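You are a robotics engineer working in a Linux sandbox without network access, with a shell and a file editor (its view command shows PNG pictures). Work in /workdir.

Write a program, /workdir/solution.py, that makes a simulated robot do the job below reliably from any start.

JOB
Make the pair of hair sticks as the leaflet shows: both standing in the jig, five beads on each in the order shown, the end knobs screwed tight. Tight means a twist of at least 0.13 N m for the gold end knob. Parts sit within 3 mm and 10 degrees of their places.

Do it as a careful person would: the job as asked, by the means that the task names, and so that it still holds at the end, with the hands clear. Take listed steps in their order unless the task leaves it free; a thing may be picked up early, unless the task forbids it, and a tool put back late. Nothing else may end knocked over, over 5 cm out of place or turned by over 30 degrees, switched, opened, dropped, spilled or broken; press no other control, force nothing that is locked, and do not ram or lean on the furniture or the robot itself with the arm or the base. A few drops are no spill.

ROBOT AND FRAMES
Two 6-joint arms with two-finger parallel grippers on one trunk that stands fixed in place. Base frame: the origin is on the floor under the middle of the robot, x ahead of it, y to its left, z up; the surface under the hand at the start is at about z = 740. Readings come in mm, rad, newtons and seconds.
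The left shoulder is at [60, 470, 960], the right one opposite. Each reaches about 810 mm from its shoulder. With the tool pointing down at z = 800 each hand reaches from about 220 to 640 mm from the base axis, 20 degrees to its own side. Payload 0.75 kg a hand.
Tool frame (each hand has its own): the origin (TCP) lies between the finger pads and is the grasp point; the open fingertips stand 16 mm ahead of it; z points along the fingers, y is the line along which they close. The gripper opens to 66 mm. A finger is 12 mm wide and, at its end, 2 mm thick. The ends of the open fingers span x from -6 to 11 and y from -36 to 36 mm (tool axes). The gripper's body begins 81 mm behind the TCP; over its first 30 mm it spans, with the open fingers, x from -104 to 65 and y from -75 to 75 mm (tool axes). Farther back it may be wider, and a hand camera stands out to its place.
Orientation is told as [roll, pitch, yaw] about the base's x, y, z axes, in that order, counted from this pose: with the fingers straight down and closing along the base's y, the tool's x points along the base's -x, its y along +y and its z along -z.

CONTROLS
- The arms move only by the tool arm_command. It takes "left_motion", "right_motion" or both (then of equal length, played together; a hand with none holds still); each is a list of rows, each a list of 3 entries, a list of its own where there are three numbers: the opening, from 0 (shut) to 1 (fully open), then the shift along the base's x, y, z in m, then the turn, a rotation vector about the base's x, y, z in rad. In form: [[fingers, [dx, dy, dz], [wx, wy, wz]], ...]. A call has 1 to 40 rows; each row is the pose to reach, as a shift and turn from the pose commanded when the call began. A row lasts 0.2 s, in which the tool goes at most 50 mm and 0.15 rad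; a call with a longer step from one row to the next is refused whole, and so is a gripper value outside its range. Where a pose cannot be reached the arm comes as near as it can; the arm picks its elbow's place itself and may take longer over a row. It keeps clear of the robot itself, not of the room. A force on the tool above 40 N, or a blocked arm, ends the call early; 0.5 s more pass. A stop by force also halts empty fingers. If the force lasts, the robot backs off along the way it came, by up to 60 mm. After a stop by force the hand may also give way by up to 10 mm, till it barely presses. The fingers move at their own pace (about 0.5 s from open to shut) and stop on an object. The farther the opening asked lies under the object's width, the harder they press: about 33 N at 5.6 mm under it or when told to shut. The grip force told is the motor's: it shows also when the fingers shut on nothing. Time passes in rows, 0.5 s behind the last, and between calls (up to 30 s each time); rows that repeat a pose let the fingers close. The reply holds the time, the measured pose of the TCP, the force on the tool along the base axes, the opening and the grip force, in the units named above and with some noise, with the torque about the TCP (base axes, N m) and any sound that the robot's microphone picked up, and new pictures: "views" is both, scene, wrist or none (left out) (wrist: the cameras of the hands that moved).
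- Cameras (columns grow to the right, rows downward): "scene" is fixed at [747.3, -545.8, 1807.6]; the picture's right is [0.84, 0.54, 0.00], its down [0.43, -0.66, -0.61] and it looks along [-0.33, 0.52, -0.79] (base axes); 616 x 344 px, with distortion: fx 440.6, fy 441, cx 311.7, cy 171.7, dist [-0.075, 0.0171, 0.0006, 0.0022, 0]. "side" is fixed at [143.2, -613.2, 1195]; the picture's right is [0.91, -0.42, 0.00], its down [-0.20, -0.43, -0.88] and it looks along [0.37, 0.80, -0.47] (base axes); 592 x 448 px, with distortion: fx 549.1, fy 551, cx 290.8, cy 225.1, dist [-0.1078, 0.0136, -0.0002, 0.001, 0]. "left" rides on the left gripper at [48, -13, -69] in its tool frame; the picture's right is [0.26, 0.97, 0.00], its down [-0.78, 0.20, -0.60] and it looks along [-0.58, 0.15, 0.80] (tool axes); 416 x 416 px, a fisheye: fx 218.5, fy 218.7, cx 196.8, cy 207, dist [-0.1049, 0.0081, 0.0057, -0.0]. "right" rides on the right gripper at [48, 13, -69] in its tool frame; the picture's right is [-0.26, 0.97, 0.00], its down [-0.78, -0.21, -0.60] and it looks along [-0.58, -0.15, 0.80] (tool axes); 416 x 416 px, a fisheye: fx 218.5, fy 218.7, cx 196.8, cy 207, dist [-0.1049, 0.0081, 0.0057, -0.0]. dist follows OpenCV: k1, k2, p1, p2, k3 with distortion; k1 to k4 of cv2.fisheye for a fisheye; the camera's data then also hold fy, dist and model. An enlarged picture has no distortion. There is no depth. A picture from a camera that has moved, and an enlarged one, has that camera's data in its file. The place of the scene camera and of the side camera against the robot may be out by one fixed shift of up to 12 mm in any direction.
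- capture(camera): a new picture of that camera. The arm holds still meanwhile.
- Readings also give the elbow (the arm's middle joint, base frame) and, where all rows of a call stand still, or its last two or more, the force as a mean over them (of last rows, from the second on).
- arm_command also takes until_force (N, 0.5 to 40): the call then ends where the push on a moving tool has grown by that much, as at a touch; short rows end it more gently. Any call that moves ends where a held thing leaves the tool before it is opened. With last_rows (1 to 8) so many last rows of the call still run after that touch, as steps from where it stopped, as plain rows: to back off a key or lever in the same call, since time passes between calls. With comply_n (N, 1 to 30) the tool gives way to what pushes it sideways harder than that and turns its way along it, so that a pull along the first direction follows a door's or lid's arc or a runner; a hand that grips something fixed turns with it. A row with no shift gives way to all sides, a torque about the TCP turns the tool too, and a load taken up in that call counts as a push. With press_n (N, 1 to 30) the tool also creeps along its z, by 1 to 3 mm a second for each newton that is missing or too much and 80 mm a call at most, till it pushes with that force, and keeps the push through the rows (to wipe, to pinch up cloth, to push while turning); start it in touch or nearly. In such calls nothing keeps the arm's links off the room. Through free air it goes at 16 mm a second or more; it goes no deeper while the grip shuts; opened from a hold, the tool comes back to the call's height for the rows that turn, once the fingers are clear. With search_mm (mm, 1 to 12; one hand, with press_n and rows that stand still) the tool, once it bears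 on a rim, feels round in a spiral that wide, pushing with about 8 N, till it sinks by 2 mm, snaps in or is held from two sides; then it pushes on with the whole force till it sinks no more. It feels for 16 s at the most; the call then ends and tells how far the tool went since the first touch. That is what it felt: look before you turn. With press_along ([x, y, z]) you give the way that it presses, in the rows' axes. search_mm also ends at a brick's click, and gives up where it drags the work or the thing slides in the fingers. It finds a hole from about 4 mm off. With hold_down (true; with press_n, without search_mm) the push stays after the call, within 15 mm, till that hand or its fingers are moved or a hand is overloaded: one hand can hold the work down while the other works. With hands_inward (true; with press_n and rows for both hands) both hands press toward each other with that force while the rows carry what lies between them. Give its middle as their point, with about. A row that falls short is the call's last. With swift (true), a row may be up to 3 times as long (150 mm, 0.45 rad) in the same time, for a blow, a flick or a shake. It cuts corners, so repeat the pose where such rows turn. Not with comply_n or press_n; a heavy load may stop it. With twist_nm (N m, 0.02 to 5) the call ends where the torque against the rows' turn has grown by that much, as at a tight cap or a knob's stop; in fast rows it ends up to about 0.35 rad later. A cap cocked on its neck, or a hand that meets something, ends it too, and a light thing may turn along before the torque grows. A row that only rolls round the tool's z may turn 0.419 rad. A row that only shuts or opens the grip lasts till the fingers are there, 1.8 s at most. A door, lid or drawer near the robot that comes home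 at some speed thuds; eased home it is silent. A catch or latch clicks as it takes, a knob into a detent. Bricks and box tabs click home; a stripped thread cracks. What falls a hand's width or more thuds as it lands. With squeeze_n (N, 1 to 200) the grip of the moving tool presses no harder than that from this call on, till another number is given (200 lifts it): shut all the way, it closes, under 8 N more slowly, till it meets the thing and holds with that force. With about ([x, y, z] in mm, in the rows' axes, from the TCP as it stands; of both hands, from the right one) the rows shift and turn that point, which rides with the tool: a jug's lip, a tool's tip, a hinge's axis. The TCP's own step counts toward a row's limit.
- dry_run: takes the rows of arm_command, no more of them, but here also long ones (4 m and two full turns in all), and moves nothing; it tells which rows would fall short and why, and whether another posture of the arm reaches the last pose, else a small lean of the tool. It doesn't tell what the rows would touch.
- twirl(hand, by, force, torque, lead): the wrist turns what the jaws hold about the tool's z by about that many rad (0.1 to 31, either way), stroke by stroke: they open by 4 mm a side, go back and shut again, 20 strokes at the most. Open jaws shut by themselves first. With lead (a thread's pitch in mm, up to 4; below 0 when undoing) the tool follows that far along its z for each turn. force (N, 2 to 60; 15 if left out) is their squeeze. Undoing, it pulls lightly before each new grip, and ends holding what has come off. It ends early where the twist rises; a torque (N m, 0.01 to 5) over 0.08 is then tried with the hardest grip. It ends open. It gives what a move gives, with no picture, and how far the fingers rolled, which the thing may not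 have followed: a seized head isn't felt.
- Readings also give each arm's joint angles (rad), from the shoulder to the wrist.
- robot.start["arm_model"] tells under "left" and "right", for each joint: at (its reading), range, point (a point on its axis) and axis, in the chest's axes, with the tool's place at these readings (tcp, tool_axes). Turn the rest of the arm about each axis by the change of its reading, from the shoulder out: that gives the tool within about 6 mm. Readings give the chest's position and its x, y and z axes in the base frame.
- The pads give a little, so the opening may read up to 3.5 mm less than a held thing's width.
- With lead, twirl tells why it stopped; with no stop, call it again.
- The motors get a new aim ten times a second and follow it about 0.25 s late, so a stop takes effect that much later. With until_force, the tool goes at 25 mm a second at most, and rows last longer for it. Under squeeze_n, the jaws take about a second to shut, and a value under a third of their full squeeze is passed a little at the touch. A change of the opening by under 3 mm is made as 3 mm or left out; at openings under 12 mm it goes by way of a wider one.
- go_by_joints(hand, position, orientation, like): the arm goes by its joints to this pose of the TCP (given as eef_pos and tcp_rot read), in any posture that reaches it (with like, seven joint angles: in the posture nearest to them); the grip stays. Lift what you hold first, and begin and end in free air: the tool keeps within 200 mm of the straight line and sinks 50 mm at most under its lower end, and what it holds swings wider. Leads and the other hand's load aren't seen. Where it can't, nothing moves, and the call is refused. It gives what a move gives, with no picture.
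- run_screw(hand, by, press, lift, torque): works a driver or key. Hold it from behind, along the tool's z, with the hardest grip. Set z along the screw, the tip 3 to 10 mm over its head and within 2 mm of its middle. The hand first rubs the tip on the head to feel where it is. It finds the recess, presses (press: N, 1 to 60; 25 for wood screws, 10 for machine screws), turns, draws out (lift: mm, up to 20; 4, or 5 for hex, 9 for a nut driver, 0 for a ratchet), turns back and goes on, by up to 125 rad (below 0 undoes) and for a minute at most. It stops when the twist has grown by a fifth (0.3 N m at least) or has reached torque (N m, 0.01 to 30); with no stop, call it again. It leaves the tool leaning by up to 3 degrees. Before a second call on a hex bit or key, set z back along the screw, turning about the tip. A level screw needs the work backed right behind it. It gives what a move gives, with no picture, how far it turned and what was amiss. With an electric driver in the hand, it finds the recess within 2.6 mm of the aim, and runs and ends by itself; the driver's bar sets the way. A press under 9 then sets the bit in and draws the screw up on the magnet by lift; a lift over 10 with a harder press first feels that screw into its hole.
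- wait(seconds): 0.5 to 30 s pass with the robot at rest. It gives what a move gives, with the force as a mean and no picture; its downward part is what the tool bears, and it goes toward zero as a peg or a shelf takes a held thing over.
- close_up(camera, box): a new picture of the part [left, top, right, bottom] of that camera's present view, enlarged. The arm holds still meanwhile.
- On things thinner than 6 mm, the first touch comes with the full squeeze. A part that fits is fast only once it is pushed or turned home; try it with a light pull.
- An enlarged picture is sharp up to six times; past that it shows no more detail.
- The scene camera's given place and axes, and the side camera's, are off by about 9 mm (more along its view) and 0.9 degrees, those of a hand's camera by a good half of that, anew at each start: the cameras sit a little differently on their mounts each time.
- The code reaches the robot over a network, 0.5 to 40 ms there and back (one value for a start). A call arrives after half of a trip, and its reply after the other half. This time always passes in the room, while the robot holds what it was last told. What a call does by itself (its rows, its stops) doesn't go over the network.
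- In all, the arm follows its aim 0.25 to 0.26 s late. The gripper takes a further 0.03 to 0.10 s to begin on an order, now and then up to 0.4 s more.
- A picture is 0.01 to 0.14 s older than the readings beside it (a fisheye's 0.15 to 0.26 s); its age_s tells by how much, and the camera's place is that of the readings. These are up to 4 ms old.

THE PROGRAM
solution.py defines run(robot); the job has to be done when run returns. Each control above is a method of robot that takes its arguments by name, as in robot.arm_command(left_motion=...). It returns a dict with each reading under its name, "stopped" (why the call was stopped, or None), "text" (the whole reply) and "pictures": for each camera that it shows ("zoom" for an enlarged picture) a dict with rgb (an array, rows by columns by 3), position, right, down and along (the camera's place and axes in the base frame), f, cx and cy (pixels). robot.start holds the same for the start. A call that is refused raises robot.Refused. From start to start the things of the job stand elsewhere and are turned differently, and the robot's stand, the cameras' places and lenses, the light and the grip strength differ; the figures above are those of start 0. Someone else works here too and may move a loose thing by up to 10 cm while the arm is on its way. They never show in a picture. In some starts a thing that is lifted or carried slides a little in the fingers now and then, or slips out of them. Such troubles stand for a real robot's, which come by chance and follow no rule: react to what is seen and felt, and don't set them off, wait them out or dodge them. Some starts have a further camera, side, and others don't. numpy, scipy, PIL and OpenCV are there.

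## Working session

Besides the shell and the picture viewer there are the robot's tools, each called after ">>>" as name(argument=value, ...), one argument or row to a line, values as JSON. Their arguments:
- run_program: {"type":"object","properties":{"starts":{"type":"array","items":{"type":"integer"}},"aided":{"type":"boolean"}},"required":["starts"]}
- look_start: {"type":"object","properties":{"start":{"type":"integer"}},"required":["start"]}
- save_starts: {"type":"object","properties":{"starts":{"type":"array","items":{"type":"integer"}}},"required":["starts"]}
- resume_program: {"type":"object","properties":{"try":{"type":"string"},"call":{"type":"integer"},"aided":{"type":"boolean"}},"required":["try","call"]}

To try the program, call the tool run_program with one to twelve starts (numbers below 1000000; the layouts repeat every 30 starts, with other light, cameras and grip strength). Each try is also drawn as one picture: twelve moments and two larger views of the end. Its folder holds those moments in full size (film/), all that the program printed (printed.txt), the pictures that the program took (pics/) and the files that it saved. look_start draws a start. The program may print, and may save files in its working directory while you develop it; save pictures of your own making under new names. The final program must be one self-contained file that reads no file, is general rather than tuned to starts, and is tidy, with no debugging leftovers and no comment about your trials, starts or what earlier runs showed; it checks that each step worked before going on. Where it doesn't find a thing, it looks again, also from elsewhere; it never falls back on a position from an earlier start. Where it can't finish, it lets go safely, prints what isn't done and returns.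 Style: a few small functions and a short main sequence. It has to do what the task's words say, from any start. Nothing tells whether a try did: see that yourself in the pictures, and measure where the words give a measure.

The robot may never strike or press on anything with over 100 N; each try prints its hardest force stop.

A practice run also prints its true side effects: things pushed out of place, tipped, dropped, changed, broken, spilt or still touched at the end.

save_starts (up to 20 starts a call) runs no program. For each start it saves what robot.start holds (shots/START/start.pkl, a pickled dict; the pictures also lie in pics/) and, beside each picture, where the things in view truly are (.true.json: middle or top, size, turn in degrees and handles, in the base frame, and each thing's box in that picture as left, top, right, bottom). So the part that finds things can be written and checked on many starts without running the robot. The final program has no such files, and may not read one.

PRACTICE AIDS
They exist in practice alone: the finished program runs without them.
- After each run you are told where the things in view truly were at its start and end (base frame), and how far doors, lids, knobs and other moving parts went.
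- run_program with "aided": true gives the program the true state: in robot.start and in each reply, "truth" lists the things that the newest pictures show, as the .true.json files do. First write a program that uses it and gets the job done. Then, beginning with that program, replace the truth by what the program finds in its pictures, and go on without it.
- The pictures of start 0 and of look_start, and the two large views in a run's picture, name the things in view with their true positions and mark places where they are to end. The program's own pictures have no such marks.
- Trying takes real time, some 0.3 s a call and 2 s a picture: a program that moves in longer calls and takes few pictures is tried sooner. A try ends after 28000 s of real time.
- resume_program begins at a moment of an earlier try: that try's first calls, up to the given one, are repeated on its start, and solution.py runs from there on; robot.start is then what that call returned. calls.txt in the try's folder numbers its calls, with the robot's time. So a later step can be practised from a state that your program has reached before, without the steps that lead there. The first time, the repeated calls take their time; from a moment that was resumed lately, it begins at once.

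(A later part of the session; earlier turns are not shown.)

```bash
cd /workdir; ls; ls dev; wc -l dev/*.py; cat dev/final.py; cat dev/mk.sh
```

```text
dev
pics
runs
shots
solution.py
start0
tmp
calib_data.py
core.py
core_c8.py.bak
dbg.py
dims.py
e1.py
e10.py
e11.py
e12.py
e13.py
e14.py
e15.py
e16.py
e17.py
e18.py
e19.py
e2.py
e20.py
e21.py
e22.py
e23.py
e24.py
e25.py
e26.py
e27.py
e28.py
e29.py
e3.py
e30.py
e31.py
e32.py
e33.py
e34.py
e35.py
e36.py
e37.py
e38.py
e39.py
e4.py
e40.py
e41.py
e42.py
e5.py
e6.py
e7.py
e8.py
e9.py
final.py
job.py
job_064.py
job_c8.py.bak
job_old.py
job_v2.py
job_v3.py
job_v4.py
lib0.py
mk.sh
starts.py
vision.py
vision_v3.py
w.py
ws.py
    32 dev/calib_data.py
   477 dev/core.py
    98 dev/dbg.py
    30 dev/dims.py
    19 dev/e1.py
    17 dev/e10.py
    34 dev/e11.py
    30 dev/e12.py
     6 dev/e13.py
    17 dev/e14.py
     7 dev/e15.py
     7 dev/e16.py
    11 dev/e17.py
     6 dev/e18.py
    15 dev/e19.py
    15 dev/e2.py
    25 dev/e20.py
    26 dev/e21.py
    27 dev/e22.py
    19 dev/e23.py
     3 dev/e24.py
    16 dev/e25.py
    23 dev/e26.py
    16 dev/e27.py
    29 dev/e28.py
     6 dev/e29.py
    39 dev/e3.py
    25 dev/e30.py
    19 dev/e31.py
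    26 dev/e32.py
     2 dev/e33.py
    19 dev/e34.py
     2 dev/e35.py
    13 dev/e36.py
    29 dev/e37.py
    26 dev/e38.py
    31 dev/e39.py
    33 dev/e4.py
    19 dev/e40.py
    20 dev/e41.py
    43 dev/e42.py
    14 dev/e5.py
    15 dev/e6.py
    17 dev/e7.py
    34 dev/e8.py
    27 dev/e9.py
    15 dev/final.py
   975 dev/job.py
   972 dev/job_064.py
    44 dev/job_old.py
   619 dev/job_v2.py
   788 dev/job_v3.py
   821 dev/job_v4.py
    87 dev/lib0.py
     7 dev/starts.py
   195 dev/vision.py
   190 dev/vision_v3.py
     2 dev/w.py
    26 dev/ws.py
  6205 total
import re,ast
head='''"""Makes the pair of hair sticks: stands both in the jig, threads five beads on each and screws on the end knobs.

The arms' readings are first calibrated against the hand cameras. Every thing is then found and measured in
pictures, every step is checked by sight or feel, and a step that has not worked is begun afresh.
"""
'''
s=''.join(open(f'/workdir/dev/{n}.py').read() for n in ('core','vision','job'))
s=s.replace("except Trouble as trouble:\n                say(trouble)\n","except Trouble:\n")
s='\n'.join(l for l in s.split('\n') if not re.match(r'\s*(say|note|oops)\(',l))
s=head+s
ast.parse(s)
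assert not re.search(r'\b(say|note|oops)\(',s)
open('/workdir/tmp/final.py','w').write(s)
print(len(s.split('\n')),'lines; longest',max(map(len,s.split('\n'))))
#!/bin/bash
cd /workdir; cat dev/core.py dev/vision.py $(ls dev/job.py 2>/dev/null) dev/dbg.py dev/$1.py > solution.py; python3 -c "import ast;ast.parse(open('/workdir/solution.py').read())"
```

```bash
cd /workdir; cat dev/job.py
```

```text
# ---------------------------------------------------------------- the things

Kind = namedtuple("Kind", "name hue height width waist body hole")


def turned_part(name, hue, scale, profile, hole=(0.8, 2.3)):
    """A bead or knob, from its (height over its middle, radius) pairs and the (depth, radius) of its hole's rim.

    Its outline in a picture is smaller by the scale. What has a hole through it looks the same either way up.
    """
    profile = np.array(profile + [(-height, radius) for height, radius in profile if hole], float)
    top, radius = profile.max(axis=0)
    waist = profile[profile[:, 1] == radius, 0].mean()
    return Kind(name, hue, 2 * top, 2 * radius, waist, [lathe(scale * profile)],
                [lathe([(scale * top - hole[0], hole[1])])] if hole else [])


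GOLD, WOOD = -1.27, -1.05
BARREL = [(0, 9), (4.2, 8.7), (6.4, 7.3), (7, 6.3)]
BEADS = [turned_part("gold spacer", GOLD, 0.98, [(3.9, 7.5), (4.5, 7.0)], hole=(0.3, 2.7)),
         turned_part("pink bead", 0.38, 1.01, BARREL),
         turned_part("white bead", None, 0.975, [(2.8, 10), (6.2, 8.3), (8, 6.4)]),
         turned_part("teal bead", 3.1, 0.98, [(3.8, 9), (7, 6.2)]),
         turned_part("purple bead", 1.12, 1.0, [(4.2, 8), (5.5, 7.0)])]
KNOB = turned_part("end knob", GOLD, 0.965, [(-9, 5.8), (-7, 8), (2, 8), (6.5, 5.2), (9, 0.6)], hole=None)
LOOKALIKES = [[BEADS[0], KNOB, turned_part("orange bead", -0.95, 1.01, BARREL)], [BEADS[1], BEADS[4]]]

POINT, GRIP, COLLAR_TOP, PIN_TIP = -120.6, -28.0, 2.5, 73.4     # along a stick, from the middle of its collar
STICK = [slab([(-2.5, 4.2, 10.5), (-93, 4.2, 10.5), (POINT + 0.8, 2.5, 3.4), (POINT, 1.5, 2.4)]),
         lathe([(-2.5, 6.1), (-1.5, 7.1), (COLLAR_TOP, 7.1)]), lathe([(COLLAR_TOP, 1.8), (65.6, 1.8)], 16),
         lathe([(65.6, 2), (70.6, 2), (PIN_TIP - 0.3, 0.8)], 16)]
SLOT, DARK = [slab([(0, 5.7, 11.7)])], np.array([-1.0, 0, 0])
JIG_TOP, SLOT_PITCH = TABLE + 79, 80.0
SEATED = 45.1               # from a slot to the collar of a stick that stands in it
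KNOB_LOOSE, KNOB_HOME = 7.5, 3.4    # from the tip of a pin to the middle of a knob, before and after screwing
SEATING, TIGHT = 0.08, 0.135        # N m: the twist that shows a knob to be seated, and that it is tightened with
RUN_DOWN, SHORT = 35.5, 0.35        # rad: nearly all the turn that a knob's thread takes, and half a short stroke
UPRIGHT = np.eye(3)
HOVER = 45.0                # over a grip
NEAR_EDGE = 215.0           # nearer to the robot than this, the shelf is in the hand's way
LEANS = 0.3, 0.45, 0.15, 0.6, 0.75, -0.3
SLANTS = 0.0, 0.0, 0.5, -0.5, 1.0, -1.0, 0.25, -0.25     # one for each attempt at a step


def along(pose, height):
    return pose[0] + height * pose[1][:, 2]


def rise_of(kind, axes):
    """How high the middle of a bead or knob is over the ground that it rests on."""
    return -(kind.body[0] @ axes[2]).min()


def ways_up(kind):
    return (1, -1) if kind.hole else (1,)


def lying(heading):
    """Axes with z level along the heading and x upright."""
    return np.column_stack([-Z, np.cross(level(heading), -Z), level(heading)])


def tilt_of(pose):
    return float(np.arccos(np.clip(pose[1][2, 2], -1, 1)))


class Bench:
    """The two arms and the jig between them."""

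    def __init__(self, robot):
        self.left, self.right = Arm(robot, "left"), Arm(robot, "right")
        self.slots = np.zeros((0, 3))
        self.last_seen = {}         # where each kind of thing was, while it is on its way
        self.setbacks = 0           # how often the present step has been begun afresh
        self.thread_left = None     # rad that a knob on a pin has still to be turned in long strokes

    @property
    def jig(self):
        return self.slots.mean(axis=0)

    @property
    def obstacles(self):
        """Balls (x, y, z, radius) that take in the jig and whatever may stand in it, less amply after setbacks."""
        radius = 10 - self.setbacks // 2
        sticks = [(*slot[:2], z, radius) for slot in self.slots for z in np.arange(JIG_TOP, JIG_TOP + 125, 12)]
        block = [(slot[0] + x, slot[1] + y, z, 12) for slot in self.slots for x in (-10, 10)
                 for y in np.linspace(-10, 34, 4) * np.sign(self.jig[1] - slot[1]) for z in np.arange(JIG_TOP - 10, TABLE, -15)]
        return np.reshape(sticks + block, (-1, 4))

    def tip(self, pin):
        return self.slots[pin] + (SEATED + PIN_TIP) * Z

    def use(self, arm):
        """Clears the way for one arm by parking the other."""
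        self.park(self.right if arm is self.left else self.left)
        return arm

    def park(self, arm):
        if length(arm.position - stations(arm)[0][0]) > 30:
            arm.travel(*stations(arm)[0], self.obstacles)

    def arms_for(self, place):
        """Both arms, the nearer first."""
        return sorted((self.left, self.right), key=lambda arm: length(place - arm.shoulder))


# ---------------------------------------------------------------- finding things

def look_at(bench, arm, place, aside=0.0):
    """A picture with the place well clear of the fingers, from above all that stands on the table."""
    arm.opening = FULL_OPENING
    for lean in np.arange(0.0, 1.0, 0.1):
        rotation = attitude(arm.heading_to(place) + arm.slant / 2, lean)
        ray = turn(rotation[:, 0] * aside) @ rotation @ (-0.15, 0, 1)
        position = place + ray * (TABLE + 310 - place[2]) / ray[2] - rotation @ arm.mount[0]
        joints = arm.posture(position, rotation)
        if joints is not None and arm.clearance(joints, FULL_OPENING, bench.obstacles) > 15:
            bench.use(arm).travel(position, rotation, bench.obstacles)
            return arm.look()
    raise Trouble(f"the {arm.side} arm cannot look at {np.round(place)}")


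def search(bench, first):
    """Arms and their pictures: of the likeliest place, and then of the rest of the table."""
    grid = [np.array([x, y, TABLE]) for x in (300, 480) for y in range(-400, 401, 160)]
    for place in [np.r_[first[:2], TABLE], *sorted(grid, key=lambda place: length(place - first))]:
        arm = bench.arms_for(place)[0]
        try:
            yield arm, look_at(bench, arm, place)
        except Trouble:
            continue


def slot_pairs(view):
    """Pairs of dark marks on wood that lie as the jig's slots do, the right one first."""
    marks = [place for place, colour, ground in spots(view, JIG_TOP, 4.0, 0.25)
             if colour[0] < ground[0] and has_hue(ground, WOOD, 0.5)]
    return [np.array([a, b]) for a, b in itertools.permutations(marks, 2) if length(b - a - SLOT_PITCH * Y) < 9]


def sight_slot(arm, slot, reach):
    """Finds a slot in an enlarged picture; returns the view and the pixel."""
    view = arm.look_closely(slot, reach + 9)
    (place, _), share = fit_outline(view, SLOT, (slot, UPRIGHT), reach, np.array([reach, reach, 3.0]), tint=DARK, tries=4)
    note('slot', view, SLOT, (place, UPRIGHT), share)
    if share < 0.6:
        raise Trouble("a slot of the jig is not where it should be")
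    return view, view.project(place)


def measure_slots(bench, arm, guesses):
    """Both slots, as one arm reckons them from two sides."""
    sights = []
    for aside in (-0.22, 0.22):
        look_at(bench, arm, guesses.mean(axis=0), aside)
        sights.append([sight_slot(arm, guess, 22.0) for guess in guesses])
    slots = np.array([triangulate(pair) for pair in zip(*sights)])
    if length(slots[1] - slots[0] - SLOT_PITCH * Y) > 8 or abs(slots[0, 2] - JIG_TOP) > 25:
        raise Trouble("these are not the slots of the jig")
    return slots


def confirm_slots(bench, arm, candidates):
    for guesses in candidates:
        with suppress(Trouble):
            return measure_slots(bench, arm, guesses)
    raise Trouble("the slots of the jig are not to be seen")


def share_frame(bench, by_left, by_right):
    """Finds the offsets of the two base joints: they are those with which both arms reckon the jig in one place."""
    arms, jigs = (bench.left, bench.right), (by_left.mean(axis=0), by_right.mean(axis=0))
    left, right = (np.cross(arm.axes[0], jig - arm.points[0]) for arm, jig in zip(arms, jigs))
    angles = np.linalg.solve(np.column_stack([left, -right])[:2], (jigs[1] - jigs[0])[:2])
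    say('frames', jigs[0], jigs[1], angles * 1000)
    if abs(angles).max() > 0.1:
        raise Trouble("the arms do not agree on where the jig is")
    for arm, jig, angle in zip(arms, jigs, angles):
        arm.offsets[0] += angle
        arm.displace((JIG_TOP - jig[2]) * Z)
    axis, point = bench.left.axes[0], bench.left.points[0]
    bench.slots = point + (by_left - point) @ turn(axis * angles[0]).T + (JIG_TOP - jigs[0][2]) * Z


def find_jig(bench):
    for _, view in search(bench, np.array([450.0, 120.0, TABLE])):
        with suppress(Trouble):
            by_left = confirm_slots(bench, bench.left, slot_pairs(view)[:3])
            seen = slot_pairs(look_at(bench, bench.right, by_left.mean(axis=0)))
            return share_frame(bench, by_left, confirm_slots(bench, bench.right, [by_left, *seen[:3]]))
    raise Trouble("the jig is not to be seen")


def stick_sightings(view):
    """Poses of what looks like a lying stick, a dark shaft with a bright pin, the likeliest first."""
    height, headings = TABLE + 24, np.arange(90) * np.pi / 45
    plan = plan_of(view, height)
    dark, silver = -plan[..., 0] / 0.3, (plan[..., 2] + 0.6 * plan[..., 0]) / 0.2

    def ridge(layer, heading, start, end):
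        proud = np.clip(layer - np.maximum(*(shifted(layer, s * level(heading + np.pi / 2)) for s in (-9, 9))), 0, 1)
        return np.mean([shifted(proud, step * level(heading)) for step in np.linspace(start, end, 12)], axis=0)

    scores = np.array([ridge(dark, h, -112, -4) * (ridge(silver, h, 4, 70) - ridge(dark, h, 4, 70)) for h in headings])
    return [(MAP[at] + height * Z, lying(headings[scores[:, at[0], at[1]].argmax()]))
            for at in peaks(scores.max(axis=0), 0.25)]


def sight_stick(arm, pose, height, reach=6.0):
    """Finds one place on a stick in an enlarged picture; returns the view and the pixel."""
    view, guess = arm.look_closely(along(pose, height), reach + 8), (along(pose, height), pose[1])
    at_collar = height == 0
    if at_collar:
        (place, _), _ = fit_outline(view, STICK[1:2], guess, reach, reach, tint=tint_of(GOLD), tries=3)
        guess = view.origin + unit(place - view.origin) * length(guess[0] - view.origin), guess[1]
    (place, _), share = fit_outline(view, [part - height * Z for part in STICK], guess, 2.5 if at_collar else reach,
                                    reach, within=9.0, tries=12)
    note('stick', view, STICK, (place - height * pose[1][:, 2], pose[1]), share)
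    if share < (0.4 if at_collar else 0.6):
        raise Trouble("the stick is not where it should be")
    return view, view.project(place)


def measure_stick(arm, pose, reach, needed, wanted):
    """A stick's pose from the directions in which its point, its collar and the tip of its pin are seen."""
    sights = {POINT: sight_stick(arm, pose, POINT, reach)}
    for height in (0.0, PIN_TIP):
        with suppress(Trouble):
            if len(sights) < wanted:
                sights[height] = sight_stick(arm, pose, height, reach)

    def placed(values):
        axes = turn(values[3:]) @ pose[1]
        return along(pose, GRIP) + values[:3] - GRIP * axes[:, 2], axes

    def misfit(values):
        return np.hstack([np.cross(along(placed(values), height) - view.origin, view.rays(pixel))
                          for height, (view, pixel) in sights.items()] + [values[:3] / 50, values[3:] / 100])

    fit = least_squares(misfit, np.zeros(6))
    say('stick', placed(fit.x)[0], placed(fit.x)[1][:, 2], length(fit.fun[:-6]), len(sights))
    if len(sights) < needed or length(fit.fun[:-6]) > 1.0:
        raise Trouble("the sights of the stick do not agree")
    return placed(fit.x)


def find_stick(bench):
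    for arm, view in search(bench, bench.jig + 220 * Y):
        for guess in stick_sightings(view)[:3]:
            try:
                return measure_stick(arm, guess, 12.0, needed=3, wanted=3)
            except Trouble:
                continue
    raise Trouble("no loose stick is to be seen")


def fit_part(view, kind, pose, reach, spread, tilt=0.0):
    """The pose of a bead or knob in a picture, and how well its outline and colour fit."""
    pose, share = fit_outline(view, kind.body, pose, reach, spread, tilt, tint=tint_of(kind.hue), marks=kind.hole)
    colour = colour_at(view, pose[0], kind.width / 2)
    share -= spill(view, [pose[0] + kind.body[0] @ pose[1].T], colour)
    return pose, share * has_hue(colour, kind.hue, 0.35)


def fit_loose(view, kind, place, reach, guesses):
    """The best fit of a bead or knob that rests on the ground, from some guesses (height of the ground, axes)."""
    def fitted(middle, axes, reach):
        tilt = np.array([axes[2, 2], axes[2, 2], 1]) * length(axes[2, :2]) / 2
        pose, share = fit_part(view, kind, (middle, axes), reach, np.array([reach, reach, 4.0]), tilt)
        return pose, share - max(0.0, abs(pose[0][2] - rise_of(kind, pose[1]) - TABLE - 3) - 8) / 20

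    first = best_fit(fitted(view.at_height(view.project(place), ground + rise_of(kind, axes)), axes, reach)
                     for ground, axes in guesses)
    return best_fit([first, fitted(*first[0], 3.0)]) if tilt_of(first[0]) > 0 else first


def hole_shown(view, kind, pose):
    """From 1 where the middle of a bead's top is much darker than the ring round it, to -1 where it is brighter."""
    top = along(pose, kind.height / 2)
    ring = np.median([colour_at(view, top + point, 0.6)[0] for point in lathe([(0, 5.0)], 12)])
    return float(np.clip(2 * (ring - colour_at(view, top, 1.2)[0]), -1, 1))


def rest_pose(view, kind, place, reach):
    """How a bead or knob rests near a place, and how well that fits: upright, or else on its side or leaning."""
    pose, share = fit_loose(view, kind, place, reach, [(TABLE + rise, UPRIGHT) for rise in (1, 7)])
    if kind.hole and share > 0.3:
        share += 0.15 * hole_shown(view, kind, pose)
    for tilt, doubt in ((np.pi / 2, 0.03), (0.5, 0.1)):
        if share < 0.82 and has_hue(colour_at(view, pose[0], kind.width / 2), kind.hue, 0.4):
            guesses = [(TABLE + 3, turn(level(heading) * tilt)) for heading in np.arange(0, 6.2, np.pi / (8 if tilt > 1 else 4))]
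            fallen, fit = fit_loose(view, kind, pose[0], 6.0, guesses)
            if fit - doubt > share and tilt_of(fallen) > 0.25:
                pose, share = fallen, fit - doubt
    return pose, share


def identify(arm, kind, place):
    """The pose of a bead or knob near a place, if nothing else explains a close picture better."""
    view = arm.look_closely(place, 24)
    kinds = next((group for group in LOOKALIKES if any(other is kind for other in group)), [kind])
    fits = [rest_pose(view, other, place, 10.0) for other in kinds]
    (pose, share), best = max(zip(fits, kinds), key=lambda pair: pair[0][1])
< truncated lines 306-653 >
...ans; returns its pose in the tool."""
    places = bare_places(bench)
    pose, obstacles = find_part(bench, kind, bench.last_seen.get(kind.name, near))
    for _ in range(4):
        rotation = plan_grasp(bench.left, kind, pose, attitudes(bench.left, pose[0], leans), obstacles)
        if rotation is not None and tilt_of(pose) < 0.15:
            return take_part(bench, bench.left, kind, pose, rotation, obstacles)
        pose = bring(bench, kind, pose, obstacles, places, leans)
        if tilt_of(pose) < 0.15:
            places = [place for place in places if length(place - pose[0]) > 30]
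    raise Trouble(f"the {kind.name} will not stand where the left hand can take it")


def line_up(bench, kind, held, pin):
    """Brings a held bead or knob over a pin, and measures anew where that is."""
    arm, tip, sights = bench.left, bench.tip(pin), []
    rotation = turn(Z * wrapped(arm.heading_to(tip) - heading_of(arm.rotation[:, 1]) + np.pi / 2)) @ arm.rotation
    over = carrying(held, tip + (kind.height / 2 + 22) * Z, rotation)[0]
    arm.travel(over + 22 * rotation[:, 1] + 12 * Z, rotation, bench.obstacles)
    for sideways in (-22, 0, -12, 12, 30, -30, 0):
        with suppress(Trouble):
            sights.append(sight_stick(arm, (tip - PIN_TIP * Z, UPRIGHT), PIN_TIP))
        for three in itertools.combinations(sights, 3):
            with suppress(Trouble):
                bench.slots[pin] += triangulate(three, 0.006) - tip
                say('tip', bench.tip(pin), bench.tip(pin) - tip, len(sights), [round(length(np.cross(bench.tip(pin) - v.origin, v.rays(p))), 2) for v, p in sights])
                return rotation
        arm.move((over + sideways * rotation[:, 1], rotation), step=10.0)
    raise Trouble("the tip of the pin is not to be made out")


def on_tip(kind, held, tip, rotation):
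    """The tool's pose that stands a held bead or knob upright on the tip of a pin."""
    return carrying(held, tip + kind.height / 2 * Z, aligning(rotation @ held[1][:, 2], Z) @ rotation)


def bead_place(bench, pin, index):
    stack = sum(bead.height for bead in BEADS[:index]) + BEADS[index].height / 2
    return bench.tip(pin) + (COLLAR_TOP - PIN_TIP + stack) * Z


def thread_bead(bench, pin, index):
    arm, kind = bench.left, BEADS[index]
    held = fetch(bench, kind, bench.jig - (40, 240, 0), leans_over(arm, bench.tip(pin)))
    rotation = line_up(bench, kind, held, pin)
    position, rotation = on_tip(kind, part_in_hand(arm, kind, held), bench.tip(pin), rotation)
    over = ease_in(arm, position, rotation, 11.0)
    way = bench.tip(pin)[2] + kind.height / 2 - bead_place(bench, pin, index)[2]
    arm.move((over - min(way - 2, 45) * Z, rotation), step=5.0, learn=0.0)
    say('down', arm.position - over, arm.force, arm.width)
    let_go(arm)
    arm.move((over + 25 * Z, rotation), step=8.0, learn=0.0)
    if not bead_is_on(bench, pin, index):
        raise Trouble(f"the {kind.name} is not on its pin")


def stands_at(bench, pin, kind, place):
    """Whether a bead or knob of this kind is seen uppermost at a place on a pin."""
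    view = look_down_on(bench, pin, place)
    pose, share = fit_outline(view, kind.body, (place, UPRIGHT), 4.0, np.array([1.0, 1.0, 3.0]), marks=kind.hole, tries=6)
    colour = colour_at(view, place, kind.width / 2)
    note('on ' + kind.name, view, kind.body, pose, share)
    say('on pin', pose[0] - place, round(share, 2), colour)
    return share > 0.35 and length(pose[0] - place) < 5 and has_hue(colour, kind.hue, 0.4)


def bead_is_on(bench, pin, index):
    return stands_at(bench, pin, BEADS[index], bead_place(bench, pin, index))


# ---------------------------------------------------------------- knobs

def swung(pose, centre, angle, rise=0.0):
    """A pose of the tool, turned about the upright line through a centre and raised."""
    return centre + turn(Z * angle) @ (pose[0] - centre) + rise * Z, turn(Z * angle) @ pose[1]


def swing(arm, pose, centre, angle, pace=0.115, learn=0.0, **options):
    """Leads the tool round the upright line through a centre, till it is that far round from the pose."""
    start = turn_between(pose[1], arm.rotation)[2]
    angles = np.linspace(start, angle, int(abs(angle - start) / pace) + 2)[1:]
    arm.move(*(swung(pose, centre, step) for step in angles), learn=learn, **options)


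def knob_over_bead(arm, held):
    """How much higher a knob between the fingers stands over the last bead than when it is screwed home."""
    kind, knob = BEADS[-1], in_base(arm, part_in_hand(arm, KNOB, held))[0]
    place = knob - (KNOB_HOME + PIN_TIP - COLLAR_TOP - sum(bead.height for bead in BEADS) + kind.height / 2) * Z
    view = arm.look_closely(place - 6 * Z, 22)
    pose, share = fit_outline(view, kind.body, (place - 6 * Z, UPRIGHT), 11.0, np.array([0.5, 0.5, 6.0]),
                              tint=tint_of(kind.hue), tries=3)
    note('under', view, kind.body, pose, share)
    say('gap', place - pose[0], round(share, 2))
    return place[2] - pose[0][2] if share > 0.3 else np.inf


def watch(bench, tip):
    """Stands the right hand where its camera sees the tip of a pin past the left hand's fingers."""
    arm = bench.right
    for lean, distance in ((0.55, 215), (0.65, 250), (0.75, 300)):
        rotation = attitude(bench.left.heading_to(tip) + 2.1 - arm.slant / 8, lean)
        position = tip + distance * rotation @ unit(arm.mount[0])
        if arm.posture(position, rotation, play=3.0) is not None:
            break
    arm.opening = FULL_OPENING
    arm.travel(position, rotation, bench.obstacles)


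def knob_in_hand(bench, held, tip):
    """How a knob sits in the left hand, from where the cameras of both hands see it against the tip of a pin."""
    (place, axes), sights = in_base(bench.left, part_in_hand(bench.left, KNOB, held)), []
    for arm, reach, tint in ((bench.left, 2.0, None), (bench.right, 9.0, tint_of(GOLD))):
        view, pixel = sight_stick(arm, (tip - PIN_TIP * Z, UPRIGHT), PIN_TIP, reach)
        error = view.origin + view.rays(pixel) * length(tip - view.origin) - tip
        view = arm.look_closely(place + error, 18)
        (seen, _), share = fit_outline(view, KNOB.body, (place + error, axes), 4.0, 3.0, tint=tint, tries=3)
        note('knob', view, KNOB.body, (seen, axes), share)
        if share < 0.3:
            raise Trouble(f"the {arm.side} camera does not see the end knob over its pin")
        sights.append((view, view.project(seen)))
        view.origin = view.origin - error
    say('stereo', triangulate(sights) - place, error, round(share, 2))
    return in_tool(bench.left, (triangulate(sights), axes))


def set_on_tip(arm, position, axes):
    """Presses a knob on a pin, well centred: a pin that is jerked aside throws its beads about."""
    for _ in range(6):
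        arm.approach(position + 4 * Z, axes, within=0.5)
        arm.dip(max(1.0, arm.position[2] - position[2] - 1.2))
        say('poised', arm.position - position)
        if length((arm.position - position)[:2]) < 0.7:
            break
    arm.dip(max(1.0, arm.position[2] - position[2] + 4.5))
    say('press', arm.position - position)


def start_knob(bench, pin):
    """Sets a knob on a pin and gives it a first turn; it has caught when a light pull lifts the stick too."""
    arm = bench.left
    held = fetch(bench, KNOB, bench.jig + (70, 220, 0), leans_over(arm, bench.tip(pin), 0.8))
    bench.thread_left = RUN_DOWN
    for _ in range(4):
        rotation, tip = line_up(bench, KNOB, held, pin), bench.tip(pin)
        watch(bench, tip)
        held = knob_in_hand(bench, held, tip)
        position, axes = on_tip(KNOB, held, tip, rotation)
        set_on_tip(arm, position, axes)
        pressing = position - 4.5 * Z, axes
        swing(arm, pressing, tip, -0.8)
        arm.move(swung(pressing, tip, -0.8, 16.0), step=3.0, learn=0.0)
        if knob_over_bead(arm, held) < 7.5:
            arm.move(swung(pressing, tip, -0.8, 1.5), step=3.0, learn=0.0)
            let_go(arm)
            return shift_by(arm, 35 * Z)
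        arm.move(swung(pressing, tip, 0.0, 25.0))
    raise Trouble("the end knob does not catch on the thread")


def knob_is_on(bench, pin):
    return stands_at(bench, pin, KNOB, bench.tip(pin) + (KNOB_LOOSE + KNOB_HOME) / 2 * Z)


def plan_strokes(bench, pin):
    """A grip on a knob that stands on its pin, and how far the hand can swing either way from there."""
    arm, tip = bench.left, bench.tip(pin)
    rotation = attitude(arm.heading_to(tip), leans_over(arm, tip, 0.8)[0])
    grip = grasp_of(KNOB, (tip + (KNOB_HOME + 1.5) * Z, UPRIGHT), rotation)
    others = bench.obstacles[np.linalg.norm(bench.obstacles[:, :2] - tip[:2], axis=1) > 20]
    for reach in np.arange(1.4, 0.3, -0.1):
        poses = [swung(grip, tip, angle, 5.0) for angle in np.linspace(-reach, reach, 9)]
        postures = [arm.posture(*pose, play=3.0) for pose in poses]
        if (reach < 0.85 or arm.reaches(*poses[0], 28.0)) and all(
                joints is not None and arm.clearance(joints, 32.0, others) > 10 for joints in postures):
            return grip, reach
    raise Trouble("there is no room to turn the end knob")


def grip_knob(arm, grip, tip, angle):
    swing(arm, grip, tip, angle, learn=0.4)
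    miss = arm.position - swung(grip, tip, angle)[0]
    if length(miss) > 2:
        arm.approach(*swung(grip, tip, angle))
    say('grip', miss, arm.position - swung(grip, tip, angle)[0])
    arm.grip(0)
    check_grip(arm, KNOB.width, KNOB.name)


def stroke(arm, grip, tip, reach, twist, pace=0.115):
    """Turns a knob clockwise by twice the reach at most; tells whether the twist stopped it, and the twist at the end."""
    grip_knob(arm, grip, tip, reach)
    swing(arm, grip, tip, -reach, pace, twist_nm=twist)
    stopped, roll_axis = "torque" in str(arm.reply["stopped"]), arm.forward(arm.joints)[1][:, 2]
    at_end = arm.reply[arm.side + "_ft_torque"] @ roll_axis / roll_axis[2]
    say('stroke', twist, round(reach, 2), round(turn_between(grip[1], arm.rotation)[2], 2), at_end, stopped, arm.width, arm.position - swung(grip, tip, turn_between(grip[1], arm.rotation)[2])[0])
    let_go(arm)
    return stopped, at_end


def run_down(bench, grip, tip, reach):
    """Turns a knob to its seat. The last strokes are short, as a seated knob rolls out of fingers that turn on."""
    while bench.thread_left > -12:
        size = float(np.clip(bench.thread_left / 2, SHORT, reach))
        bench.thread_left -= 2 * size
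        if all(stroke(bench.left, grip, tip, part, SEATING)[0] for part in (size, SHORT)):
            break
    bench.thread_left = 0.0


def pull_tight(arm, grip, tip):
    """Slow, small strokes till the full twist has shown in four, as friction blurs a single reading; counts those."""
    felt = 0
    for _ in range(12):
        stopped, twist = stroke(arm, grip, tip, 0.2, 1.3 * TIGHT, pace=0.04)
        felt += stopped or twist >= TIGHT
        if felt == 4:
            break
    return felt


def tighten_knob(bench, pin):
    """Screws a knob home and tight, and leaves its stick upright."""
    arm, tip, rises = bench.left, bench.tip(pin), []
    grip, reach = plan_strokes(bench, pin)
    arm.opening = 30.0
    arm.travel(grip[0] + 35 * Z, grip[1], bench.obstacles)
    arm.approach(*grip)
    run_down(bench, grip, tip, reach)
    felt = pull_tight(arm, grip, tip)
    for way in (1, -1):
        grip_knob(arm, grip, tip, way * min(reach, 0.8))
        rises.append(knob_over_bead(arm, ((tip + KNOB_HOME * Z - grip[0]) @ grip[1], grip[1].T)))
        let_go(arm)
    shift_by(arm, 35 * Z)
    if min(rises) > 1.5:
        raise Trouble("the end knob is not screwed home")
    if not felt:
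        print("The end knob is seated, but the fingers slipped on it before they felt the full twist.")


def screw_on_knob(bench, pin):
    if bench.thread_left is None or not knob_is_on(bench, pin):
        start_knob(bench, pin)
    tighten_knob(bench, pin)
    bench.thread_left = None


# ---------------------------------------------------------------- the job

def calibrate(bench):
    bench.park(bench.right)
    for arm in (bench.left, bench.right):
        matches = fit_offsets(arm, survey(arm))
        say('matches', matches, arm.offsets * 1000)
        arm.move(stations(arm)[0])
        if matches < 300:
            raise Trouble(f"the {arm.side} camera sees too little to calibrate its arm")


def recover(bench):
    """Draws the hands away from the sticks, and puts back whatever they still hold."""
    for arm in (bench.left, bench.right):
        if arm.taken_at is None and arm.opening == 0:
            let_go(arm)
        if any(length((arm.position - slot)[:2]) < 25 and arm.position[2] < JIG_TOP + 150 for slot in bench.slots):
            shift_by(arm, (JIG_TOP + 160 - arm.position[2]) * Z)
        if arm.taken_at is not None and arm.width > 4:
            position, rotation, lift = arm.taken_at
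            arm.travel(position + lift * Z, rotation, bench.obstacles)
            set_down(arm, position, rotation)
        elif arm.taken_at is not None:
            let_go(arm)


def emptied_at_jig(bench):
    arm = bench.left
    return (arm.taken_at is None or arm.width < 4) and any(
        length((arm.position - slot)[:2]) < 75 and arm.position[2] < JIG_TOP + 190 for slot in bench.slots)


def attempt(bench, step, is_done, *details):
    """Does a step; where it goes wrong, looks how things stand and begins it afresh."""
    for bench.setbacks, slant in enumerate(SLANTS):
        bench.left.slant = bench.right.slant = slant
        try:
            maybe_done = bench.setbacks and is_done and emptied_at_jig(bench)
            recover(bench)
            if not (maybe_done and is_done(bench, *details)):
                step(bench, *details)
            bench.last_seen.clear()
            return True
        except (Trouble, bench.left.robot.Refused, ValueError, cv2.error) as trouble:
            oops()
            print(f"Trying again: {trouble}.")
    return False


def steps():
    """The steps in the leaflet's order: (what it is, how to do it, how to see that it is done, details)."""
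    pins = list(enumerate(("right", "left")))
    yield "calibrating the arms", calibrate, None
    yield "finding the jig", find_jig, None
    for pin, side in pins:
        yield f"standing the {side} stick in the jig", insert_stick, stick_is_in, pin
    for (index, kind), (pin, side) in itertools.product(enumerate(BEADS), pins):
        yield f"threading the {side} {kind.name}", thread_bead, bead_is_on, pin, index
    for pin, side in pins:
        yield f"screwing on the {side} end knob", screw_on_knob, None, pin


def clear_hands(bench):
    for arm in (bench.left, bench.right):
        bench.park(arm)


def run(robot):
    bench, to_do = Bench(robot), list(steps())
    while to_do and attempt(bench, *to_do[0][1:]):
        to_do.pop(0)
    if not attempt(bench, clear_hands, None):
        print("Not done: clearing the hands.")
    for name, *_ in to_do:
        print(f"Not done: {name}.")
```

```bash
cd /workdir; sed -n 300,660p dev/job.py
```

```text
def identify(arm, kind, place):
    """The pose of a bead or knob near a place, if nothing else explains a close picture better."""
    view = arm.look_closely(place, 24)
    kinds = next((group for group in LOOKALIKES if any(other is kind for other in group)), [kind])
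    fits = [rest_pose(view, other, place, 10.0) for other in kinds]
    (pose, share), best = max(zip(fits, kinds), key=lambda pair: pair[0][1])
    note(best.name, view, best.body, pose, share)
    say('seen', best.name, pose[0], round(tilt_of(pose), 2), round(heading_of(pose[1][:, 2]), 2), np.array([s for _, s in fits]))
    if best is not kind or share < 0.65:
        raise Trouble(f"the {kind.name} is not where it was thought to be")
    return pose


def loose_parts(bench, view):
    """(place, colour) of whatever is as small as a bead and lies in front of the leaflet."""
    return [(place, colour) for place, colour, ground in spots(view, TABLE + 11, 8.5)
            if place[0] < bench.jig[0] + 150 and (has_hue(ground, WOOD, 0.5) or has_hue(ground, None, 0.4))
            and ground[0] > 4.2 and (length(colour[1:]) > length(ground[1:]) + 0.1 or colour[0] > ground[0] + 0.1)]


def inspect(bench, arm, kind, pose, rotation, obstacles):
    """Hovers over a bead or knob, ready to grip; returns its pose as seen from there."""
    bench.use(arm).opening = kind.width + 14
    bench.last_seen[kind.name] = pose[0]
    arm.travel(grasp_of(kind, pose, rotation)[0] + HOVER * Z, rotation, obstacles)
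    return identify(arm, kind, pose[0])


def likely_places(arm, view, kind, parts):
    """Where enlarged pictures show something like a bead or knob of this kind, the likeliest first."""
    fits = []
    for place, colour in parts:
        if has_hue(colour, kind.hue, 0.4) and length(place - view.origin) < 430:
            close = arm.look_closely(place, 20)
            fits.append(rest_pose(close, kind, place, 6.0))
            note('far ' + kind.name, close, kind.body, *fits[-1])
    return [pose[0] for pose, share in sorted(fits, key=lambda fit: -fit[1]) if share > 0.4]


def find_part(bench, kind, near):
    """The pose of a loose bead or knob, and the obstacles round it."""
    wrong = []
    for looker, view in search(bench, near):
        parts = loose_parts(bench, view)
        for place in likely_places(looker, view, kind, parts):
            obstacles = np.vstack([bench.obstacles] + [(*other, max(9 - 4 * bench.setbacks, 1))
                                                       for other, _ in parts if length(other - place) > 14])
            try:
                if all(length(place - other) > 12 for other in wrong):
                    arm, rotation = plan_hover(bench, kind, place, obstacles)
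                    return inspect(bench, arm, kind, (place, UPRIGHT), rotation, obstacles), obstacles
            except Trouble as trouble:
                say(trouble)
                wrong.append(place)
    raise Trouble(f"no loose {kind.name} is to be seen")


# ---------------------------------------------------------------- handling

def in_tool(arm, pose):
    return (pose[0] - arm.position) @ arm.rotation, arm.rotation.T @ pose[1]


def in_base(arm, held):
    return arm.position + arm.rotation @ held[0], arm.rotation @ held[1]


def carrying(held, place, rotation):
    """The tool's pose that puts a held thing's middle at a place."""
    return place - rotation @ held[0], rotation


def shift_by(arm, shift, step=8.0):
    arm.move((arm.position + shift, arm.rotation), step=step, learn=0.0)


def check_grip(arm, width, name):
    if not width - 5 < arm.width < width + 2.5:
        raise Trouble(f"the {name} is not in the {arm.side} hand")


def pinch(arm, width, name, lift):
    """Shuts the fingers on a thing and lifts it."""
    arm.grip(0)
    arm.taken_at = *arm.pose, lift
    check_grip(arm, width, name)
    shift_by(arm, 35 * Z)


def set_down(arm, position, rotation):
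    """Lowers the hand till what it holds bears on the ground, lets go and rises."""
    arm.approach(position + 5 * Z, rotation, within=2.0)
    arm.move((position - 3.5 * Z, rotation), step=2.5, learn=0.0)
    say('put', arm.position - position, arm.force)
    arm.move((np.r_[position[:2], arm.position[2]], rotation), learn=0.0)
    let_go(arm)
    shift_by(arm, HOVER * Z)


def let_go(arm):
    arm.grip(max(arm.width, 13.0) + 15)
    arm.taken_at = None


def nudges(rotation):
    """Small level shifts to try in turn where something does not go in at once."""
    ahead = unit(np.cross(rotation[:, 1], Z))
    return [1.3 * (forward * ahead + sideways * rotation[:, 1])
            for forward, sideways in ((0, 0), (1, 0), (-1, 0), (0, 1), (0, -1), (2, 0), (-2, 0))]


def ease_in(arm, position, rotation, depth):
    """Lowers a held thing from just over an opening; where it meets the rim, tries again a little aside."""
    for nudge in nudges(rotation):
        over = position + nudge
        arm.approach(over + 4 * Z, rotation)
        arm.move((over - depth * Z, rotation), step=3.0, learn=0.0)
        say('ease', nudge, arm.position - over + depth * Z, arm.force, arm.width)
        if arm.position[2] < over[2] - depth + 4.5:
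            return over
    raise Trouble("it does not go in")


def leans_over(arm, tip, swing=0.0):
    """The leans at which the hand has some play over a pin, and can swing round it that far."""
    return [lean for lean in (0.3, 0.45, 0.6)
            if all(arm.reaches(tip + rise * Z, attitude(arm.heading_to(tip) + angle, lean), 14.0)
                   for rise, angle in ((65, 0.0), (25, swing)))] or [0.7]


def look_down_on(bench, pin, place):
    """A close picture of a place on a standing stick, taken with the empty hand over its pin."""
    arm, tip = bench.use(bench.left), bench.tip(pin)
    if length(arm.position - tip - 45 * Z) > 15:
        arm.opening = 32.0
        arm.travel(tip + 45 * Z, attitude(arm.heading_to(tip), leans_over(arm, tip)[0]), bench.obstacles)
    return arm.look_closely(place, 20)


# ---------------------------------------------------------------- sticks

def stick_in_hand(arm, held):
    check_grip(arm, 10.5, "stick")
    held = in_tool(arm, measure_stick(arm, in_base(arm, held), 6.0, needed=2, wanted=2))
    say('in hand', held[0], held[1][:, 2])
    if abs(along(held, GRIP)[1]) > 3 or abs(held[1][1, 2]) > 0.05:
        raise Trouble("the stick does not lie straight between the fingers")
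    return held


def take_stick(bench):
    """Takes a lying stick by the edges of its shaft; returns its pose in the tool."""
    pose, arm = find_stick(bench), bench.use(bench.left)

    def grasp(rise):
        place = along(pose, GRIP)
        return np.r_[place[:2], max(place[2] + 2, TABLE + 19) + rise], attitude(heading_of(pose[1][:, 2]), -0.45)

    arm.opening = 30.0
    arm.travel(*grasp(60), bench.obstacles)
    arm.move(grasp(28))
    pose = measure_stick(arm, pose, 10.0, needed=2, wanted=3)
    arm.approach(*grasp(0))
    held = in_tool(arm, pose)
    pinch(arm, 10.5, "stick", 165.0)
    return stick_in_hand(arm, held)


def gauge_slot(bench, slot):
    """A slot as the left arm reckons it in the posture in which it inserts a stick."""
    arm, sights = bench.use(bench.left), []
    arm.opening = FULL_OPENING
    for sideways in (30, -30):
        arm.travel(slot + (-45, sideways + 12 * arm.slant, 75), attitude(0, 1.12), bench.obstacles)
        sights.append(sight_slot(arm, slot, 7.0))
    return triangulate(sights)


def insert_stick(bench, pin):
    arm, slot = bench.left, gauge_slot(bench, bench.slots[pin])
    say('slot', slot, slot - bench.slots[pin])
    held = take_stick(bench)

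    def point_at(rise):
        return carrying(held, slot + (rise - POINT) * Z, held[1].T)

    shift_by(arm, 130 * Z, step=20.0)
    arm.travel(point_at(40)[0] - 70 * X, point_at(40)[1], bench.obstacles)
    for rise in (30, 10):
        arm.move(point_at(rise))
        held = stick_in_hand(arm, held)
    position, rotation = point_at(0)
    over = ease_in(arm, position, rotation, 10.0)
    arm.move((over - 68 * Z, rotation), step=4.0, learn=0.0)
    say('down', arm.position - over, arm.force)
    let_go(arm)
    shift_by(arm, 20 * Z - 45 * X)
    shift_by(arm, 60 * Z - 15 * X, step=20.0)
    if not stick_is_in(bench, pin):
        raise Trouble("the stick does not stand in its slot")


def stick_is_in(bench, pin):
    tip = bench.tip(pin)
    view = look_down_on(bench, pin, tip)
    (place, _), share = fit_outline(view, [part - PIN_TIP * Z for part in STICK], (tip, UPRIGHT), 6.0, 6.0,
                                    within=14.0, tries=12)
    note('in', view, STICK, (place - PIN_TIP * Z, UPRIGHT), share)
    say('in slot', place - tip, round(share, 2))
    return share > 0.6 and length(place - tip) < 6.5


# ---------------------------------------------------------------- beads

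def lean_of(rotation):
    return float(np.arcsin(-rotation[2, 0]))


def grasp_of(kind, pose, rotation):
    """The tool's pose that grips a bead or knob by its waist, with the fingertips just off the ground."""
    lean, across = lean_of(rotation), 4 * np.sin(lean_of(rotation))
    rise = kind.waist * pose[1][2, 2] + rise_of(kind, pose[1])
    ahead = FINGERTIP - (rise - 1.8 - 6 * abs(np.sin(lean)) + across * np.sin(lean)) / np.cos(lean)
    return along(pose, kind.waist) - rotation @ (across, 0, ahead), rotation


def best_attitude(arm, poses, opening, obstacles):
    """Of some poses of the tool, the first that leaves the most room; None if none is reached with room enough."""
    best, most = None, 2.0
    for position, rotation in poses:
        postures = [arm.posture(position + rise * Z, rotation, play=6.0) for rise in (0, HOVER)]
        if all(joints is not None for joints in postures):
            room = min(10.0, *(arm.clearance(joints, opening, obstacles) for joints in postures))
            if room > most + 1:
                best, most = rotation, room
            if most >= 9:
                break
    return best


def attitudes(arm, place, leans):
    return [attitude(arm.heading_to(place) + arm.slant + swing * side, lean)
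            for swing in np.arange(0, 2.8, 0.3) for lean in leans for side in (1, -1)]


def plan_grasp(arm, kind, pose, rotations, obstacles):
    return best_attitude(arm, [grasp_of(kind, pose, rotation) for rotation in rotations], kind.width + 14, obstacles)


def plan_hover(bench, kind, place, obstacles):
    for arm in bench.arms_for(place):
        rotation = plan_grasp(arm, kind, (place + 8 * Z, UPRIGHT), attitudes(arm, place, LEANS), obstacles)
        if rotation is not None:
            return arm, rotation
    raise Trouble(f"there is no room over the {kind.name}")


def part_in_hand(arm, kind, held):
    """Looks how a bead or knob sits between the fingers; a picture tells only half of how far off it is."""
    check_grip(arm, kind.width, kind.name)
    guess = in_base(arm, held)
    view = arm.look_closely(guess[0], 18)
    (place, axes), share = fit_outline(view, kind.body, guess, 4.0, 1.5, 0.05, marks=kind.hole)
    note('held', view, kind.body, (place, axes), share)
    if share < 0.5:
        raise Trouble(f"the {kind.name} has shifted in the {arm.side} hand")
    ray = unit(place - view.origin)
    place = place + 0.5 * ray * ((guess[0] - place) @ ray)
    say('held', held[0], in_tool(arm, (place, axes))[0], axes[:, 2], round(share, 2), arm.width)
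    return in_tool(arm, (place, axes))


def take_part(bench, arm, kind, pose, rotation, obstacles):
    """Grips a bead or knob and lifts it; returns its pose in the tool."""
    planned, pose = pose[1][:, 2], inspect(bench, arm, kind, pose, rotation, obstacles)
    if max(planned @ pose[1][:, 2] * way for way in ways_up(kind)) < np.cos(0.35):
        raise Trouble(f"the {kind.name} does not lie as it did")
    arm.move((grasp_of(kind, pose, rotation)[0] + 14 * Z, rotation), step=8.0)
    view = arm.look_closely(pose[0], 18)
    pose, share = fit_outline(view, kind.body, pose, 4.0, 3.0, tint=tint_of(kind.hue), marks=kind.hole)
    note('near', view, kind.body, pose, share)
    say('near', pose[0], round(share, 2))
    if share < 0.5:
        raise Trouble(f"the {kind.name} is no longer where it was")
    arm.approach(*grasp_of(kind, pose, rotation), within=0.9)
    held = in_tool(arm, pose)
    say('at', arm.position - grasp_of(kind, pose, rotation)[0], held[0])
    pinch(arm, kind.width, kind.name, HOVER)
    held = held[0] * (1, 0, 1), held[1]
    part_in_hand(arm, kind, held)
    return held


def bare_places(bench):
    """Places by the jig where the table is bare and both arms reach, those with most room round them first."""
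    middle = np.r_[bench.jig[:2], TABLE] - (120, 20, 0)
    plan = plan_of(look_at(bench, bench.left, middle), TABLE)
    wood = np.median(plan[np.linalg.norm(MAP[..., :2] - middle[:2], axis=-1) < 60], axis=0)
    other = np.float32(np.linalg.norm((mean_around(plan, 4.0) - wood) * (0.4, 1, 1), axis=-1) > 0.13)

    def room(place):
        return min(place[0] - NEAR_EDGE, *(length((place - slot)[:2]) - 45 for slot in bench.slots), 85)

    places = [place for place in MAP[::8, ::8][mean_around(other, 40.0)[::8, ::8] < 0.002] + TABLE * Z
              if room(place) > 30 and place[0] < bench.jig[0] + 20
              and all(arm.reaches(place, attitude(arm.heading_to(place), 0.6)) for arm in bench.arms_for(place))]
    return sorted(places, key=lambda place: length(place - middle) - 4 * room(place))[:120]


def moves(arm, kind, pose):
    """Ways to move a bead or knob: the attitudes to take it in, and the turn that rights it as far as can be."""
    if tilt_of(pose) < 0.15:
        yield from ((attitudes(arm, pose[0], [lean]), UPRIGHT) for lean in LEANS)
        return
    tops = [pose[1][:, 2] * way for way in ways_up(kind)]
    for residue in (0.0, 0.3):
        for top, way, lean in itertools.product(tops, (-1, 1), (0.3, 0.0, 0.5, -0.3, 0.75, -0.6)):
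            swing = way * max(0.0, np.arccos(top[2]) - residue)
            if -0.62 < lean + swing < 0.76:
                rotation = attitude(heading_of(way * top), lean)
                yield [rotation], turn(-rotation[:, 1] * swing)
    yield [attitude(heading_of(way * tops[0]), lean) for lean in (0.0, 0.3, -0.3) for way in (1, -1)], UPRIGHT


def plan_move(bench, kind, pose, obstacles, places, leans):
    """An arm, its attitude for taking a bead or knob, and where and how it sets it down for the left hand."""
    for arm in bench.arms_for(pose[0]):
        for rotations, righting in moves(arm, kind, pose):
            taking = plan_grasp(arm, kind, pose, rotations, obstacles)
            for place in places if taking is not None else ():
                goal = place + kind.height / 2 * Z, UPRIGHT
                settings = attitudes(arm, place, [lean_of(righting @ taking)])
                if abs((righting @ pose[1])[2, 2]) < 0.5:
                    settings.sort(key=lambda setting: (setting @ taking.T @ pose[1][:, 2]) @ (place - arm.shoulder))
                setting = plan_grasp(arm, kind, goal, settings, obstacles)
                if setting is not None and plan_grasp(
                        bench.left, kind, goal, attitudes(bench.left, place, leans), obstacles) is not None:
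                    return arm, taking, setting, place
    raise Trouble(f"there is no room to move the {kind.name}")


def bring(bench, kind, pose, obstacles, places, leans):
    """Stands a bead or knob where the left hand can take it at one of these leans; returns its pose there."""
    arm, taking, setting, place = plan_move(bench, kind, pose, obstacles, places, leans)
    held = take_part(bench, arm, kind, pose, taking, obstacles)
    middle = place + rise_of(kind, setting @ held[1]) * Z
    arm.travel(*carrying(held, middle + HOVER * Z, setting), obstacles)
    check_grip(arm, kind.width, kind.name)
    set_down(arm, *carrying(held, middle, setting))
    return identify(arm, kind, middle)


def fetch(bench, kind, near, leans):
    """Gets a bead or knob upright into the left hand, at one of these leans; returns its pose in the tool."""
    places = bare_places(bench)
    pose, obstacles = find_part(bench, kind, bench.last_seen.get(kind.name, near))
    for _ in range(4):
        rotation = plan_grasp(bench.left, kind, pose, attitudes(bench.left, pose[0], leans), obstacles)
        if rotation is not None and tilt_of(pose) < 0.15:
            return take_part(bench, bench.left, kind, pose, rotation, obstacles)
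        pose = bring(bench, kind, pose, obstacles, places, leans)
```

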